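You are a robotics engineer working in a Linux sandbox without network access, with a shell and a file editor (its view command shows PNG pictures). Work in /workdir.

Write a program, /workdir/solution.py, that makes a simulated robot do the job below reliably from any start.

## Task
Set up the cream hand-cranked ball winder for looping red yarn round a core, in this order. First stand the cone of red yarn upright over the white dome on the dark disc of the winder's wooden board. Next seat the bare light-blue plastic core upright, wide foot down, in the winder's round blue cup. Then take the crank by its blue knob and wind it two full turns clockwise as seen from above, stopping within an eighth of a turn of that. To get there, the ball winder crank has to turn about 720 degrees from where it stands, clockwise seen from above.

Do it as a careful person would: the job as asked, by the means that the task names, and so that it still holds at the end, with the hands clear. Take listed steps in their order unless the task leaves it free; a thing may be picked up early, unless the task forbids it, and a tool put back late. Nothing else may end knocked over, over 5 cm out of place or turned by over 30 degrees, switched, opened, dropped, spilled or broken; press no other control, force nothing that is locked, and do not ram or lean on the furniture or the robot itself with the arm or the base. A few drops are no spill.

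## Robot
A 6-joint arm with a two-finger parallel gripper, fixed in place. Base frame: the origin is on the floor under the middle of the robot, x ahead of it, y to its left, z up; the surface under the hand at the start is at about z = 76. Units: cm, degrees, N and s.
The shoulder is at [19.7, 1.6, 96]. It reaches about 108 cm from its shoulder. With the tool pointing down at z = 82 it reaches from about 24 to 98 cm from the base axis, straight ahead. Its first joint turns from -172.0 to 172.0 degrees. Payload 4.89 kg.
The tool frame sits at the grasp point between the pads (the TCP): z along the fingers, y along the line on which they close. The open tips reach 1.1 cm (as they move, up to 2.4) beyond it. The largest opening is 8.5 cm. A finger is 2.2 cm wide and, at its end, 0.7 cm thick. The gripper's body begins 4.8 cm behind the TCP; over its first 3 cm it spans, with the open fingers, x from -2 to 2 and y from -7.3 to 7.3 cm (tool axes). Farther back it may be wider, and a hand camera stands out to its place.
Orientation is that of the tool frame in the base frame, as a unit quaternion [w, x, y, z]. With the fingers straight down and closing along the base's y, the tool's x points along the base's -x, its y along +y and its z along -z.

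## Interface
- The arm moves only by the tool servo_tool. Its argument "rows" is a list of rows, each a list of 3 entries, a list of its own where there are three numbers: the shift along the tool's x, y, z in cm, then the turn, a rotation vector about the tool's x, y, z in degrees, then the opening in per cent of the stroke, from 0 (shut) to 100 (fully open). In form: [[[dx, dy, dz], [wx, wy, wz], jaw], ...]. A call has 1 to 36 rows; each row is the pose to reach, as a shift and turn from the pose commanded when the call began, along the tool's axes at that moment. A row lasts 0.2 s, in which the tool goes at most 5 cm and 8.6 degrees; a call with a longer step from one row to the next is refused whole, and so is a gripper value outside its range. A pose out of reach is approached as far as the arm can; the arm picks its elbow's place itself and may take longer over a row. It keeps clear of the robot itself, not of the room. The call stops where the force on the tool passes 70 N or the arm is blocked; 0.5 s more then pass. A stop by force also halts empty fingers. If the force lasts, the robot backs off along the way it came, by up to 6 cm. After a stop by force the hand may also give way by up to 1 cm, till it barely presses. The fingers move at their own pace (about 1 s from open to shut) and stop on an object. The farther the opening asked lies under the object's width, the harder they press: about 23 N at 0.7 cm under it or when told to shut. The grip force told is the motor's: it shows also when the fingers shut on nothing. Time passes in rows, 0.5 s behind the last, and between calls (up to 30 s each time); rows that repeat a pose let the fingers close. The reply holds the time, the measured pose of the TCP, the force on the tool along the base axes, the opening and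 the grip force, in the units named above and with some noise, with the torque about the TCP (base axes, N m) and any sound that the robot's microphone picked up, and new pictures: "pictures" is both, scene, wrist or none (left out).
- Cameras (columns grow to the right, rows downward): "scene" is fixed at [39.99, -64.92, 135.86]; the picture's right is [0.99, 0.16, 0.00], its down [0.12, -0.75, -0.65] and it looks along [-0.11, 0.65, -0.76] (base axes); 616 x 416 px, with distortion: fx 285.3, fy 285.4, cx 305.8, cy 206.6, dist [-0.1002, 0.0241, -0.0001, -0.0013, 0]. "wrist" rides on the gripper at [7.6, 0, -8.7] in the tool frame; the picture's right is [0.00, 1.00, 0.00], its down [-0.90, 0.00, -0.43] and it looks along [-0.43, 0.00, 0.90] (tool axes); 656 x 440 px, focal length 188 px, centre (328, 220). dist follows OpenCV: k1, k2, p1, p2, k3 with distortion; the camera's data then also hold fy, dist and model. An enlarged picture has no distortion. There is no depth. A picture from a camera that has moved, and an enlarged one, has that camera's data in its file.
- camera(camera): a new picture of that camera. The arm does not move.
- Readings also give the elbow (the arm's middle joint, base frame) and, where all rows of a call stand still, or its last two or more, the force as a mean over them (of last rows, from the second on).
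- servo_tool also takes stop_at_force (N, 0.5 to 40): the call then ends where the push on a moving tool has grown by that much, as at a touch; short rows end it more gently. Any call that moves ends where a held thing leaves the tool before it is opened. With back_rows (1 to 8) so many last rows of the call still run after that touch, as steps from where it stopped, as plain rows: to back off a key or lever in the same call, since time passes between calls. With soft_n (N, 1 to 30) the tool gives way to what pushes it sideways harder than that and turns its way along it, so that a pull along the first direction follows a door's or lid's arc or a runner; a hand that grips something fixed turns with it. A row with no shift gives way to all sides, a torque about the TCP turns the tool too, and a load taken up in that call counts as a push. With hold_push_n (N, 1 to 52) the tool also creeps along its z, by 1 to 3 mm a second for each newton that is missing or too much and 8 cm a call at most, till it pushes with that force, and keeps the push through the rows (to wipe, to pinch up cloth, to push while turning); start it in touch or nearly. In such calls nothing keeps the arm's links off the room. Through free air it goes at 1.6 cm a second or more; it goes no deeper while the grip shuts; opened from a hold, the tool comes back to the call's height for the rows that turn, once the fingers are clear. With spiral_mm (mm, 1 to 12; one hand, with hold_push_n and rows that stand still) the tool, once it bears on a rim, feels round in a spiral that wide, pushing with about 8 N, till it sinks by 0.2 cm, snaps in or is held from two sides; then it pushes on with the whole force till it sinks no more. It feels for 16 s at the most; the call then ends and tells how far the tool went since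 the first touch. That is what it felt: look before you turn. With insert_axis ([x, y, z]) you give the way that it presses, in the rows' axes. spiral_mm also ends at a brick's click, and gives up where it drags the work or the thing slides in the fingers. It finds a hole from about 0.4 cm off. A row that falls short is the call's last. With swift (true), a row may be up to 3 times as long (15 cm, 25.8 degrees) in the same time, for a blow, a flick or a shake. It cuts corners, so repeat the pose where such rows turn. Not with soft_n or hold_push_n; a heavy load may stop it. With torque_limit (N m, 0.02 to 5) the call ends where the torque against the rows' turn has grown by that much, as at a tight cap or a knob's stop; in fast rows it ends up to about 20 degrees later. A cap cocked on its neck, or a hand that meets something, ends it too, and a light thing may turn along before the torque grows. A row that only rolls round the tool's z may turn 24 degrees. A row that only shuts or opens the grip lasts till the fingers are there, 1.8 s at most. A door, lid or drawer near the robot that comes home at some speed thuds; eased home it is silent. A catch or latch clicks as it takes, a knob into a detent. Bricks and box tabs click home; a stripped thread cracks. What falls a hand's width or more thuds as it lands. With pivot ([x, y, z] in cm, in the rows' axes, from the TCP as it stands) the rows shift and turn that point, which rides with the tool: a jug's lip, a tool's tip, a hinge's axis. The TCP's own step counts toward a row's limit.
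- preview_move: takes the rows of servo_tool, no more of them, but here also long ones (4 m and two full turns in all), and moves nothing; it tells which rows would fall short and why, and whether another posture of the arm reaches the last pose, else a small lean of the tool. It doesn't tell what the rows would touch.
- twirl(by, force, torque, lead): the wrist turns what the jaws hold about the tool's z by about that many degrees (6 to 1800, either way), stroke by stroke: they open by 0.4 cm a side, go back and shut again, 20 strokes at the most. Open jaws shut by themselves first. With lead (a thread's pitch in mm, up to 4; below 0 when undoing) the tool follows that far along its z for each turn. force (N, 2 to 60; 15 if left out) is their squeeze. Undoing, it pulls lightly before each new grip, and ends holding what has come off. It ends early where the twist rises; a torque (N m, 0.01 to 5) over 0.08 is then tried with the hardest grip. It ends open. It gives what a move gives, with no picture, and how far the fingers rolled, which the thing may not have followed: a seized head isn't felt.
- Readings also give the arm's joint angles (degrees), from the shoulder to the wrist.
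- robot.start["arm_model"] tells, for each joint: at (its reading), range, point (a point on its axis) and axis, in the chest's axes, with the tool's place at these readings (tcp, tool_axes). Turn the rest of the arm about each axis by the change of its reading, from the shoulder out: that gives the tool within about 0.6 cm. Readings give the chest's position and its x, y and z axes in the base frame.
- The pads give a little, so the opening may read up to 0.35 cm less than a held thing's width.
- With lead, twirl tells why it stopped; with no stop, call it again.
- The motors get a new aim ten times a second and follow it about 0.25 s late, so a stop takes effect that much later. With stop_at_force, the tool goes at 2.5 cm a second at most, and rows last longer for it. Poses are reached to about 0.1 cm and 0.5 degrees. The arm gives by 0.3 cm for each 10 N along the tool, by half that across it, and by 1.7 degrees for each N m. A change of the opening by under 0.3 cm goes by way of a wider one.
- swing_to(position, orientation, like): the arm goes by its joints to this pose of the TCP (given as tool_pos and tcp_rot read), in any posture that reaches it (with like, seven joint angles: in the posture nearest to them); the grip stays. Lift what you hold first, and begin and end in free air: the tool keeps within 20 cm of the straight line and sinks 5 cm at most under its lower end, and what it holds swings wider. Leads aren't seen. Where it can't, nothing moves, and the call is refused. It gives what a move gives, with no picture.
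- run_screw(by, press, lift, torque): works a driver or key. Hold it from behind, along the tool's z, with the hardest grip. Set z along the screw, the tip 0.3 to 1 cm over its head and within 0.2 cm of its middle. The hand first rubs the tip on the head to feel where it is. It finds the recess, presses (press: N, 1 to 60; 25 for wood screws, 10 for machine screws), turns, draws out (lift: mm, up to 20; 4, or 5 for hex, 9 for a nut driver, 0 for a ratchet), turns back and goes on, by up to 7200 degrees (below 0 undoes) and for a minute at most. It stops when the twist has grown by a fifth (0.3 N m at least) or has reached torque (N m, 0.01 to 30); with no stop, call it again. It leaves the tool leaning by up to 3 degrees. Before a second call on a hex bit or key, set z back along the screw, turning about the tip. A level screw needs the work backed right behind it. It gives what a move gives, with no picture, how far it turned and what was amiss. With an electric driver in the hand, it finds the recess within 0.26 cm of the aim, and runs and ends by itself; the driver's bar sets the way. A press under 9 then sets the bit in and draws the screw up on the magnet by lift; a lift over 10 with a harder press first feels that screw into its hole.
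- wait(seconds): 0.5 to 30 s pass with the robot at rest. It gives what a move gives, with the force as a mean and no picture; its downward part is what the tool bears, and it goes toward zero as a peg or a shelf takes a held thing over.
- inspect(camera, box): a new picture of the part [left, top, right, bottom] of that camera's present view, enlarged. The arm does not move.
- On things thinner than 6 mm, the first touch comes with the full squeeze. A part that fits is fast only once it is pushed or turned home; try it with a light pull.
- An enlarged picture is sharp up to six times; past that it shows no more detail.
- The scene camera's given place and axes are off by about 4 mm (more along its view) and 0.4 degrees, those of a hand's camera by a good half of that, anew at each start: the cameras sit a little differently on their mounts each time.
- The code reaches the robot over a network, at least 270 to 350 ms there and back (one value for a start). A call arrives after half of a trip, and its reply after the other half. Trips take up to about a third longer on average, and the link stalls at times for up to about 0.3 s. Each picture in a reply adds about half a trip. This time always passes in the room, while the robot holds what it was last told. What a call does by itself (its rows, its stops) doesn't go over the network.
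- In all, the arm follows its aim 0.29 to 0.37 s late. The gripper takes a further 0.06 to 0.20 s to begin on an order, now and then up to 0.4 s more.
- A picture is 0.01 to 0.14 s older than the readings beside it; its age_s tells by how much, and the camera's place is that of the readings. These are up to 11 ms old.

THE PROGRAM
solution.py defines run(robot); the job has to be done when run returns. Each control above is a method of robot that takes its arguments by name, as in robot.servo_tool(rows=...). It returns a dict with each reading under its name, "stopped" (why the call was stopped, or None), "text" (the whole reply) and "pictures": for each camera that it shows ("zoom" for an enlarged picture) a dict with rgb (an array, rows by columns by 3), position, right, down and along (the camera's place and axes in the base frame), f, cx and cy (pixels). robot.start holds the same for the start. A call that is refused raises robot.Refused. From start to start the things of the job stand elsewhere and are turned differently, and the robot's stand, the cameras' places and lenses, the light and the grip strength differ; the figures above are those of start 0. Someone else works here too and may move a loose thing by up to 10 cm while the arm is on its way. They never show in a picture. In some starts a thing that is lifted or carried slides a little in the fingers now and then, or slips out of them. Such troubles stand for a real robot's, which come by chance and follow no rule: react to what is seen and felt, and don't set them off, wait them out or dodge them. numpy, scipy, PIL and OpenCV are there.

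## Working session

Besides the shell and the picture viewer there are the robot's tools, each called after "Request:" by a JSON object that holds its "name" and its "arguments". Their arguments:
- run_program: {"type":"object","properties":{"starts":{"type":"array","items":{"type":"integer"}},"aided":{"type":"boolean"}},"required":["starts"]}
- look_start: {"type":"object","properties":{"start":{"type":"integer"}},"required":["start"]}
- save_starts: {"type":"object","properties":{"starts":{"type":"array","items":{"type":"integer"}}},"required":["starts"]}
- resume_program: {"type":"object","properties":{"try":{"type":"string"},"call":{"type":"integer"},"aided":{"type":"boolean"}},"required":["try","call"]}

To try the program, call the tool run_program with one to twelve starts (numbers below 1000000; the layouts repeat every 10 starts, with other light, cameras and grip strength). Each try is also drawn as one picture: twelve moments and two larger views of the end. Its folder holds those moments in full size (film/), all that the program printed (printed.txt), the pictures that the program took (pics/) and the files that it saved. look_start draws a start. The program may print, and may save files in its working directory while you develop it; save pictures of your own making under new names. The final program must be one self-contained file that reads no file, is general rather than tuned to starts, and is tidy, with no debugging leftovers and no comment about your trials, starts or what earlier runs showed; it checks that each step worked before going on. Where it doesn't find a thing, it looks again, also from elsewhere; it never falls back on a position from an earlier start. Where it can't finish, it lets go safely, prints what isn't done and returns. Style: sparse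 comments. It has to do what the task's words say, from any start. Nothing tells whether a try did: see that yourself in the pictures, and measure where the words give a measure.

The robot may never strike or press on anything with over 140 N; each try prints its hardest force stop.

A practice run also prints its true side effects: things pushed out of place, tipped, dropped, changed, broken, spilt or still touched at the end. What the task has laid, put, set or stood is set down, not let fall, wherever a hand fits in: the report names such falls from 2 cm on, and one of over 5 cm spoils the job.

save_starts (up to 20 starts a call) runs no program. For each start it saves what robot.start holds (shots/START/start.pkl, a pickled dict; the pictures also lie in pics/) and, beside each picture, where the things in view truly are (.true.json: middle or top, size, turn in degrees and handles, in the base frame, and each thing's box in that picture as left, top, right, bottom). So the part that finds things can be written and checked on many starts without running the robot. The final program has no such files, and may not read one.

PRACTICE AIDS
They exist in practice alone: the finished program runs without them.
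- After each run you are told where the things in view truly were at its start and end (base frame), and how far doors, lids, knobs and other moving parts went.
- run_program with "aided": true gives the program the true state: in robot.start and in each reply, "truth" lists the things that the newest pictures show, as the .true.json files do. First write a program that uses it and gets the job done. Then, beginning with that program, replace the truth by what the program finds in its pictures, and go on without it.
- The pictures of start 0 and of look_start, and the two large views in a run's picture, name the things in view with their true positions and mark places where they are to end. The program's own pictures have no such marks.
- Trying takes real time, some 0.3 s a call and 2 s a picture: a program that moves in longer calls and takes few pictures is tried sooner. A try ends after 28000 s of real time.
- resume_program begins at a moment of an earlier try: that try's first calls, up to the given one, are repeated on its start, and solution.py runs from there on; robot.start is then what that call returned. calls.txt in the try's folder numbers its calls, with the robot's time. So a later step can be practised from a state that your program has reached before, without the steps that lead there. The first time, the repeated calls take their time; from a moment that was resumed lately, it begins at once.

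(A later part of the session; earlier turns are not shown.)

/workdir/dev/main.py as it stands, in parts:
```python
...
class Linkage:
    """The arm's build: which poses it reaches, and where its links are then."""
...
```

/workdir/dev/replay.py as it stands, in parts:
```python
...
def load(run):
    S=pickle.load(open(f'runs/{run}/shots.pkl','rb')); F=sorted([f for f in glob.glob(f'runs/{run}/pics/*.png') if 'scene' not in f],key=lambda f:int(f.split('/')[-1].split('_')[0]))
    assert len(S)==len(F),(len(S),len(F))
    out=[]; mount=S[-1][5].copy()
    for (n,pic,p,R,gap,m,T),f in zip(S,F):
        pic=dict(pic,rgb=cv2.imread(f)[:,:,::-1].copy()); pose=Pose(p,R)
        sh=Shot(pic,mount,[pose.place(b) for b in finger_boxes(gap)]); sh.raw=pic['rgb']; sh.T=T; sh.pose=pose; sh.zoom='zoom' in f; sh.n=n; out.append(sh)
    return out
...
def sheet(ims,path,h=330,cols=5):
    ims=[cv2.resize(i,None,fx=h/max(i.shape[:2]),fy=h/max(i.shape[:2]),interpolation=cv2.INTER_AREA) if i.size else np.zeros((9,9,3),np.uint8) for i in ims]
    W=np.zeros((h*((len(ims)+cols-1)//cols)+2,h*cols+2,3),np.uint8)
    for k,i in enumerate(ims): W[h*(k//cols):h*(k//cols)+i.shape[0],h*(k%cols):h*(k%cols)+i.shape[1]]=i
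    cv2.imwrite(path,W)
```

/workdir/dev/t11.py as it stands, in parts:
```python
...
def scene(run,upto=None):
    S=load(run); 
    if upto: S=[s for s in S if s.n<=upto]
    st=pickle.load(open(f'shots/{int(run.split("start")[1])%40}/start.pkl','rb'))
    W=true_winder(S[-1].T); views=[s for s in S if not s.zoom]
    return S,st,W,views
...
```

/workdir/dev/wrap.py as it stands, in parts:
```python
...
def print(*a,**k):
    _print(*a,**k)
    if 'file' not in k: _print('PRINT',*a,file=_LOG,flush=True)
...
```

```bash
cd /workdir; tail -22 runs/012_start30/log.txt | cut -c1-330; python - <<'E'
import sys,pickle; sys.path.insert(0,'dev')
from main import *
st=pickle.load(open('shots/30/start.pkl','rb')); print(st['arm_model']); print(Linkage(st).shoulder)
E
tail -4 runs/012_start30/calls.txt | cut -c1-600; ls runs/012_start30
```

```text
  route [64.0, -27.0, 101.0] [[64.0, -27.0, 101.0], [61.0, -32.0, 101.0], [55.0, -43.0, 101.0], [55.0, -43.0, 101.0]] cpu 0.1
look_at [59.0, -35.0, 80.0] from [55.0, -43.0, 101.0] az=-120 lean=30 shot 16 call 37 cpu 0.3
locate red cone [15, 16] red cone c=[61.1, -42.3, 79.5] tilt=93.4 ERR=[-0.06, -0.13, 0.02] truetilt=94 True [0.91] [0.91, 0.9, 0.9, 0.44] cpu 0.5
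  route [55.0, -43.0, 101.0] [[55.0, -43.0, 101.0], [55.0, -43.0, 101.0], [59.0, -40.0, 102.0], [59.0, -40.0, 102.0]] cpu 0.1
look_at [61.0, -42.0, 80.0] from [59.0, -40.0, 102.0] az=140 lean=15 shot 17 call 39 cpu 0.3
locate red cone [15, 16, 17] red cone c=[61.2, -42.3, 79.5] tilt=93.2 ERR=[-0.02, -0.13, 0.01] truetilt=94 True [0.89] [0.89, 0.89, 0.88, 0.88] cpu 0.7
hold [64.2, -46.7, 79.2] az=118 lean=29 cpu 0.2
  route [59.0, -40.0, 102.0] [[59.0, -40.0, 102.0], [68.0, -44.0, 90.0], [66.0, -48.0, 88.0], [66.0, -48.0, 88.0]] cpu 0.1
recheck call 42 red cone c=[61.1, -42.2, 79.7] tilt=93.5 ERR=[-0.06, -0.03, 0.16] truetilt=94 [0.99, 0.99, 0.98, 0.97] cpu 0.2
   call 45 t 131.2 stopped in row 18: the force on the tool changed by as much as was asked; the commanded pose now lies on the row's line, as far along as the tool got [] [64.44, -46.68, 81.24] [-3.1, 2.3, -0.2] gap 8.5
recheck call 46 red cone c=[61.1, -42.2, 79.6] tilt=93.5 ERR=[-0.09, -0.02, 0.15] truetilt=94 [0.99, 0.99, 0.96, 0.93] cpu 0.3
hold [64.2, -46.5, 79.3] az=119 lean=29 cpu 0.2
  route [66.0, -48.0, 88.0] [[66.0, -48.0, 88.0], [66.0, -48.0, 88.0], [66.0, -48.0, 88.0], [66.0, -48.0, 88.0]] cpu 0.1
recheck call 49 red cone c=[61.2, -42.3, 79.7] tilt=93.7 ERR=[-0.04, -0.05, 0.21] truetilt=94 [0.99, 0.99, 0.98, 0.98] cpu 0.2
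   call 52 t 145.8 stopped in row 16: the force on the tool changed by as much as was asked; the commanded pose now lies on the row's line, as far along as the tool got [] [64.82, -46.78, 81.91] [-2.3, 2.2, 0.7] gap 8.5
recheck call 53 red cone c=[61.1, -42.2, 79.7] tilt=93.7 ERR=[-0.06, -0.04, 0.16] truetilt=94 [0.99, 0.99, 0.97, 0.91] cpu 0.3
hold [64.2, -46.6, 79.3] az=-60 lean=33 cpu 0.2
PRINT Trying again: there is no way within reach.
   call 55 t 151.9 None ['out of reach, approached as far as the arm can: row 3 (row 3: joint 3 at its end (1 is at the shoulder); short by 0.8 cm and 0.0 degrees)'] [66.8, -47.93, 90.41] [0.2, 1.1, 0.3] gap 8.5
PRINT Stopped: out of reach. Not done: stand the red cone over the dome; seat the core in the cup; wind the crank two turns.
   call 56 t 153.1 None ['out of reach, approached as far as the arm can: row 1 (row 1: joint 3 at its end (1 is at the shoulder); short by 0.6 cm and 0.0 degrees)'] [66.74, -47.88, 90.92] [-0.6, 0.4, 0.3] gap 8.5
PRINT The hand could not be taken clear: out of reach.
{'at': [-63.63, 3.81, 0.0, 89.99, 93.8, 90.0, -63.63], 'range': [[-170.0, 170.0], [-95.0, 112.0], [0.0, 0.0], [2.0, 164.0], [-66.0, 273.0], [-170.0, 170.0], [-175.0, 175.0]], 'point': [[6.0, 0.0, 0.0], [18.36, 6.13, 0.0], [18.36, 6.13, 0.0], [7.88, -2.22, 42.41], [25.26, -37.26, 39.81], [36.64, -31.62, 39.81], [41.08, -40.58, 29.81]], 'axis': [[0.0, 0.0, 1.0], [0.8959, 0.4442, 0.0], [0.0, 0.0, 0.0], [0.8959, 0.4442, 0.0], [-0.8959, -0.4442, 0.0], [-0.4442, 0.8959, 0.0001], [0.0, 0.0001, -1.0]], 'slides': [False, False, False, False, False, False, False], 'tcp': [41.08, -40.58, 15.6], 'tool_axes': [[-1.0, 0.0, 0.0], [0.0, 1.0, 0.0001], [0.0, 0.0001, -1.0]]}
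[ 6.0e+00 -1.0e-02  9.6e+01]
53 147.0 s servo_tool
54 149.8 s servo_tool
55 151.9 s servo_tool
56 153.1 s servo_tool
calls.txt
film
film.png
log.txt
pics
printed.txt
shots.pkl
solution.py
```

```bash
cd /workdir; grep -n -A40 'INJECT core' runs/012_start33/log.txt | cut -c1-220; grep -n -A16 'hold \[66.2' runs/012_start35/log.txt | cut -c1-220
```

```text
66:INJECT core carry 2 row 8 of 8 foot [55.9, -22.2, 85.4]
67-PRINT Trying again: the core slipped out.
68-  route [56.0, -22.0, 100.0] [[56.0, -22.0, 100.0], [56.0, -22.0, 100.0], [63.0, -17.0, 101.0], [63.0, -17.0, 101.0]] cpu 0.1
69-look_at [56.0, -22.0, 80.0] from [63.0, -17.0, 101.0] az=40 lean=30 shot 33 call 87 cpu 0.4
70-locate core [33] core c=[66.3, -22.1, 80.9] tilt=117.8 ERR=[-0.08, -0.18, 0.05] truetilt=118 False [0.55] [0.95, 0.95, 0.83, 0.81] cpu 0.6
71-  route [63.0, -17.0, 101.0] [[63.0, -17.0, 101.0], [63.0, -17.0, 102.0], [63.0, -22.0, 104.0], [63.0, -22.0, 104.0]] cpu 0.1
72-look_at [66.0, -22.0, 81.0] from [63.0, -22.0, 104.0] az=-180 lean=15 shot 34 call 89 cpu 0.3
73-locate core [33, 34] core c=[66.3, -22.1, 80.9] tilt=118.1 ERR=[-0.07, -0.15, 0.1] truetilt=118 True [0.93] [0.93, 0.93, 0.81, 0.72] cpu 0.8
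74-hold [68.2, -23.3, 80.0] az=-40 lean=48 cpu 0.2
75-  route [63.0, -22.0, 104.0] [[63.0, -22.0, 104.0], [72.0, -19.0, 91.0], [72.0, -23.0, 89.0], [72.0, -23.0, 89.0]] cpu 0.1
76-recheck call 91 core c=[65.3, -21.6, 80.7] tilt=116.8 ERR=[-1.14, 0.27, -0.12] truetilt=118 [0.94, 0.94, 0.93, 0.92] cpu 0.2
77-hold [67.2, -22.8, 79.5] az=-40 lean=57 cpu 0.2
78-  route [72.0, -23.0, 89.0] [[73.0, -23.0, 91.0], [73.0, -21.0, 91.0], [73.0, -20.0, 91.0], [72.0, -21.0, 89.0]] cpu 0.2
79-recheck call 93 core c=[65.5, -21.9, 80.7] tilt=116.7 ERR=[-0.93, 0.03, -0.1] truetilt=118 [0.93, 0.93, 0.93, 0.93] cpu 0.4
80-   call 97 t 254.3 stopped in row 16: the force on the tool changed by as much as was asked; the commanded pose now lies on the row's line, as far along as the tool got [] [68.95, -22.37, 82.61] [-0.2, 1.1, -1.3] gap 
81-recheck call 98 core c=[65.4, -21.7, 81.0] tilt=117.4 ERR=[-1.0, 0.15, 0.17] truetilt=118 [0.93, 0.93, 0.93, 0.93] cpu 0.3
82-hold [67.3, -22.9, 79.8] az=-40 lean=57 cpu 0.4
83-  route [72.0, -21.0, 89.0] [[73.0, -21.0, 91.0], [73.0, -21.0, 91.0], [73.0, -20.0, 91.0], [72.0, -21.0, 89.0]] cpu 0.2
84-recheck call 101 core c=[65.5, -21.8, 80.9] tilt=117.2 ERR=[-0.91, 0.1, 0.07] truetilt=118 [0.93, 0.93, 0.93, 0.93] cpu 0.3
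85-   call 103 t 267.9 stopped in row 17: the force on the tool changed by as much as was asked; the commanded pose now lies on the row's line, as far along as the tool got [] [68.91, -22.3, 82.6] [0.7, 0.6, 0.2] gap 6.4
86-recheck call 104 core c=[65.3, -21.7, 80.9] tilt=117.6 ERR=[-1.1, 0.2, 0.13] truetilt=118 [0.93, 0.92, 0.92, 0.91] cpu 0.2
87-hold [67.2, -22.9, 79.7] az=-41 lean=58 cpu 0.3
88-  route [72.0, -21.0, 89.0] [[73.0, -20.0, 91.0], [73.0, -20.0, 91.0], [73.0, -21.0, 91.0], [72.0, -21.0, 89.0]] cpu 0.1
89-recheck call 107 core c=[65.6, -21.9, 80.7] tilt=117.1 ERR=[-0.81, 0.02, -0.07] truetilt=118 [0.94, 0.93, 0.93, 0.93] cpu 0.2
90-   call 109 t 281.1 stopped in row 16: the force on the tool changed by as much as was asked; the commanded pose now lies on the row's line, as far along as the tool got [] [69.19, -22.4, 82.82] [-0.2, 0.2, 0.1] gap 6
91-recheck call 110 core c=[66.2, -22.1, 80.8] tilt=118.6 ERR=[-0.15, -0.15, -0.02] truetilt=118 [0.95, 0.95, 0.95, 0.94] cpu 0.2
92-hold [68.1, -23.3, 79.9] az=-40 lean=48 cpu 0.3
93-  route [72.0, -21.0, 89.0] [[72.0, -21.0, 89.0], [72.0, -21.0, 89.0], [72.0, -23.0, 89.0], [72.0, -23.0, 89.0]] cpu 0.1
94-recheck call 113 core c=[65.3, -21.6, 80.7] tilt=117.6 ERR=[-1.07, 0.26, -0.13] truetilt=118 [0.94, 0.94, 0.94, 0.92] cpu 0.2
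95-hold [67.2, -22.8, 79.5] az=-41 lean=58 cpu 0.2
96-  route [72.0, -23.0, 89.0] [[72.0, -23.0, 89.0], [72.0, -21.0, 89.0], [72.0, -21.0, 88.0], [72.0, -21.0, 88.0]] cpu 0.1
97-recheck call 115 core c=[65.5, -21.9, 80.7] tilt=117.6 ERR=[-0.87, 0.03, -0.09] truetilt=118 [0.93, 0.92, 0.92, 0.92] cpu 0.2
98-   call 119 t 301.9 stopped in row 16: the force on the tool changed by as much as was asked; the commanded pose now lies on the row's line, as far along as the tool got [] [69.02, -22.34, 82.46] [0.4, 0.3, -0.4] gap 
99-recheck call 120 core c=[65.7, -21.9, 80.9] tilt=118.6 ERR=[-0.7, 0.02, 0.06] truetilt=118 [0.95, 0.95, 0.95, 0.94] cpu 0.2
100-hold [67.6, -23.1, 79.6] az=-41 lean=58 cpu 0.3
101-  route [72.0, -21.0, 89.0] [[72.0, -21.0, 89.0], [72.0, -21.0, 89.0], [72.0, -21.0, 89.0], [72.0, -21.0, 89.0]] cpu 0.1
102-recheck call 123 core c=[65.2, -21.8, 80.7] tilt=117.7 ERR=[-1.24, 0.13, -0.08] truetilt=118 [0.93, 0.93, 0.93, 0.93] cpu 0.3
103-hold [67.1, -22.9, 79.5] az=-39 lean=58 cpu 0.2
104-  route [72.0, -21.0, 89.0] [[72.0, -21.0, 89.0], [72.0, -21.0, 89.0], [72.0, -21.0, 89.0], [72.0, -21.0, 89.0]] cpu 0.1
105-recheck call 125 core c=[65.5, -21.9, 80.7] tilt=117.7 ERR=[-0.87, 0.01, -0.07] truetilt=118 [0.93, 0.93, 0.93, 0.93] cpu 0.2
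106-   call 128 t 320.4 stopped in row 17: the force on the tool changed by as much as was asked; the commanded pose now lies on the row's line, as far along as the tool got [] [68.9, -22.29, 82.28] [-0.1, 0.8, -0.8] gap
35:hold [66.2, -29.2, 92.0] az=-74 lean=0 cpu 0.2
36-  route [65.0, -38.0, 108.0] [[65.0, -38.0, 108.0], [65.0, -37.0, 107.0], [66.0, -29.0, 101.0], [66.0, -29.0, 101.0]] cpu 0.1
37-recheck call 41 red cone c=[66.2, -29.2, 86.7] tilt=0.2 ERR=[-0.04, -0.13, 0.24] truetilt=0 [0.97, 0.97, 0.96] cpu 0.2
38-recheck call 46 red cone c=[66.2, -29.1, 86.7] tilt=0.2 ERR=[-0.01, -0.03, 0.24] truetilt=0 [0.99, 0.99, 0.79, 0.73] cpu 0.2
39-picked call 47 gap 6.44 29.2 held [-0.11, -0.0, 14.09] [0.002, -0.0, -1.0]
40-load call 50 [-0.12, -0.0, 14.0] [0.006, 0.0, -1.0] red cone c=[66.1, -29.2, 89.3] tilt=0.3 ERR=[-0.0, -0.05, 0.28] truetilt=0 [0.99, 0.99, 0.79, 0.73] gap 6.44
41-setting [66.1, -29.4, 91.9] az=-75 lean=0
42-  route [66.0, -29.0, 95.0] [[66.0, -29.0, 97.0], [68.0, -21.0, 97.0], [68.0, -21.0, 97.0], [68.0, -21.0, 97.0]] cpu 0.2
43-load call 53 [2.42, 0.0, 16.49] [-0.124, -0.0, -0.992] red cone c=[67.5, -22.0, 89.4] tilt=7.7 ERR=[0.19, 2.87, 1.72] truetilt=23 [0.99, 0.99, 0.79, 0.73] gap 5.79
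44-setting [66.1, -29.1, 94.5] az=-90 lean=7
45-  route [68.0, -21.0, 97.0] [[68.0, -21.0, 99.0], [68.0, -21.0, 99.0], [66.0, -29.0, 100.0], [66.0, -29.0, 100.0]] cpu 0.2
46-   call 55 t 140.8 stopped in row 2: the force on the tool changed by as much as was asked; the commanded pose now lies on the row's line, as far along as the tool got [] [66.1, -29.13, 99.96] [-0.1, -0.2, 0.1] gap 5.
47-setting [66.1, -29.1, 94.5] az=-90 lean=7
48-  route [66.0, -29.0, 100.0] [[66.0, -29.0, 100.0], [68.0, -37.0, 100.0], [68.0, -38.0, 100.0], [68.0, -38.0, 100.0]] cpu 0.3
49-load call 59 [2.2, 0.0, 18.75] [-0.05, -0.0, -0.999] red cone c=[67.6, -38.3, 89.8] tilt=4.4 ERR=[0.77, 1.29, 0.07] truetilt=9 [0.99, 0.99, 0.79, 0.73] gap 5.77
50-setting [66.1, -28.2, 96.7] az=-90 lean=3
51-  route [68.0, -38.0, 100.0] [[68.0, -38.0, 100.0], [68.0, -37.0, 100.0], [66.0, -28.0, 102.0], [66.0, -28.0, 102.0]] cpu 0.2
```

```bash
cd /workdir; cat > dev/t12.py <<'E'
import sys; sys.path.insert(0,'dev')
from t11 import *
ims=[]
for run,upto in (('012_start30',53),('012_start31',None),('012_start35',None)):
    S,st,W,views=scene(run,upto)
    for v in views[-5:][::2]:
        m=v.raw.copy(); viv=ndimage.binary_opening(v.mask['vivid']); e=viv^ndimage.binary_erosion(viv); m[e]=(255,0,255); ims.append(m[:,:,::-1])
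sheet([i[:330] for i in ims],'/tmp/a.png',h=656,cols=3)
a=cv2.imread('/tmp/a.png'); cv2.imwrite('/tmp/a.png',np.vstack([a[k*656:k*656+330] for k in range(3)]))
E
python dev/t12.py
```

```text
(no output)
```

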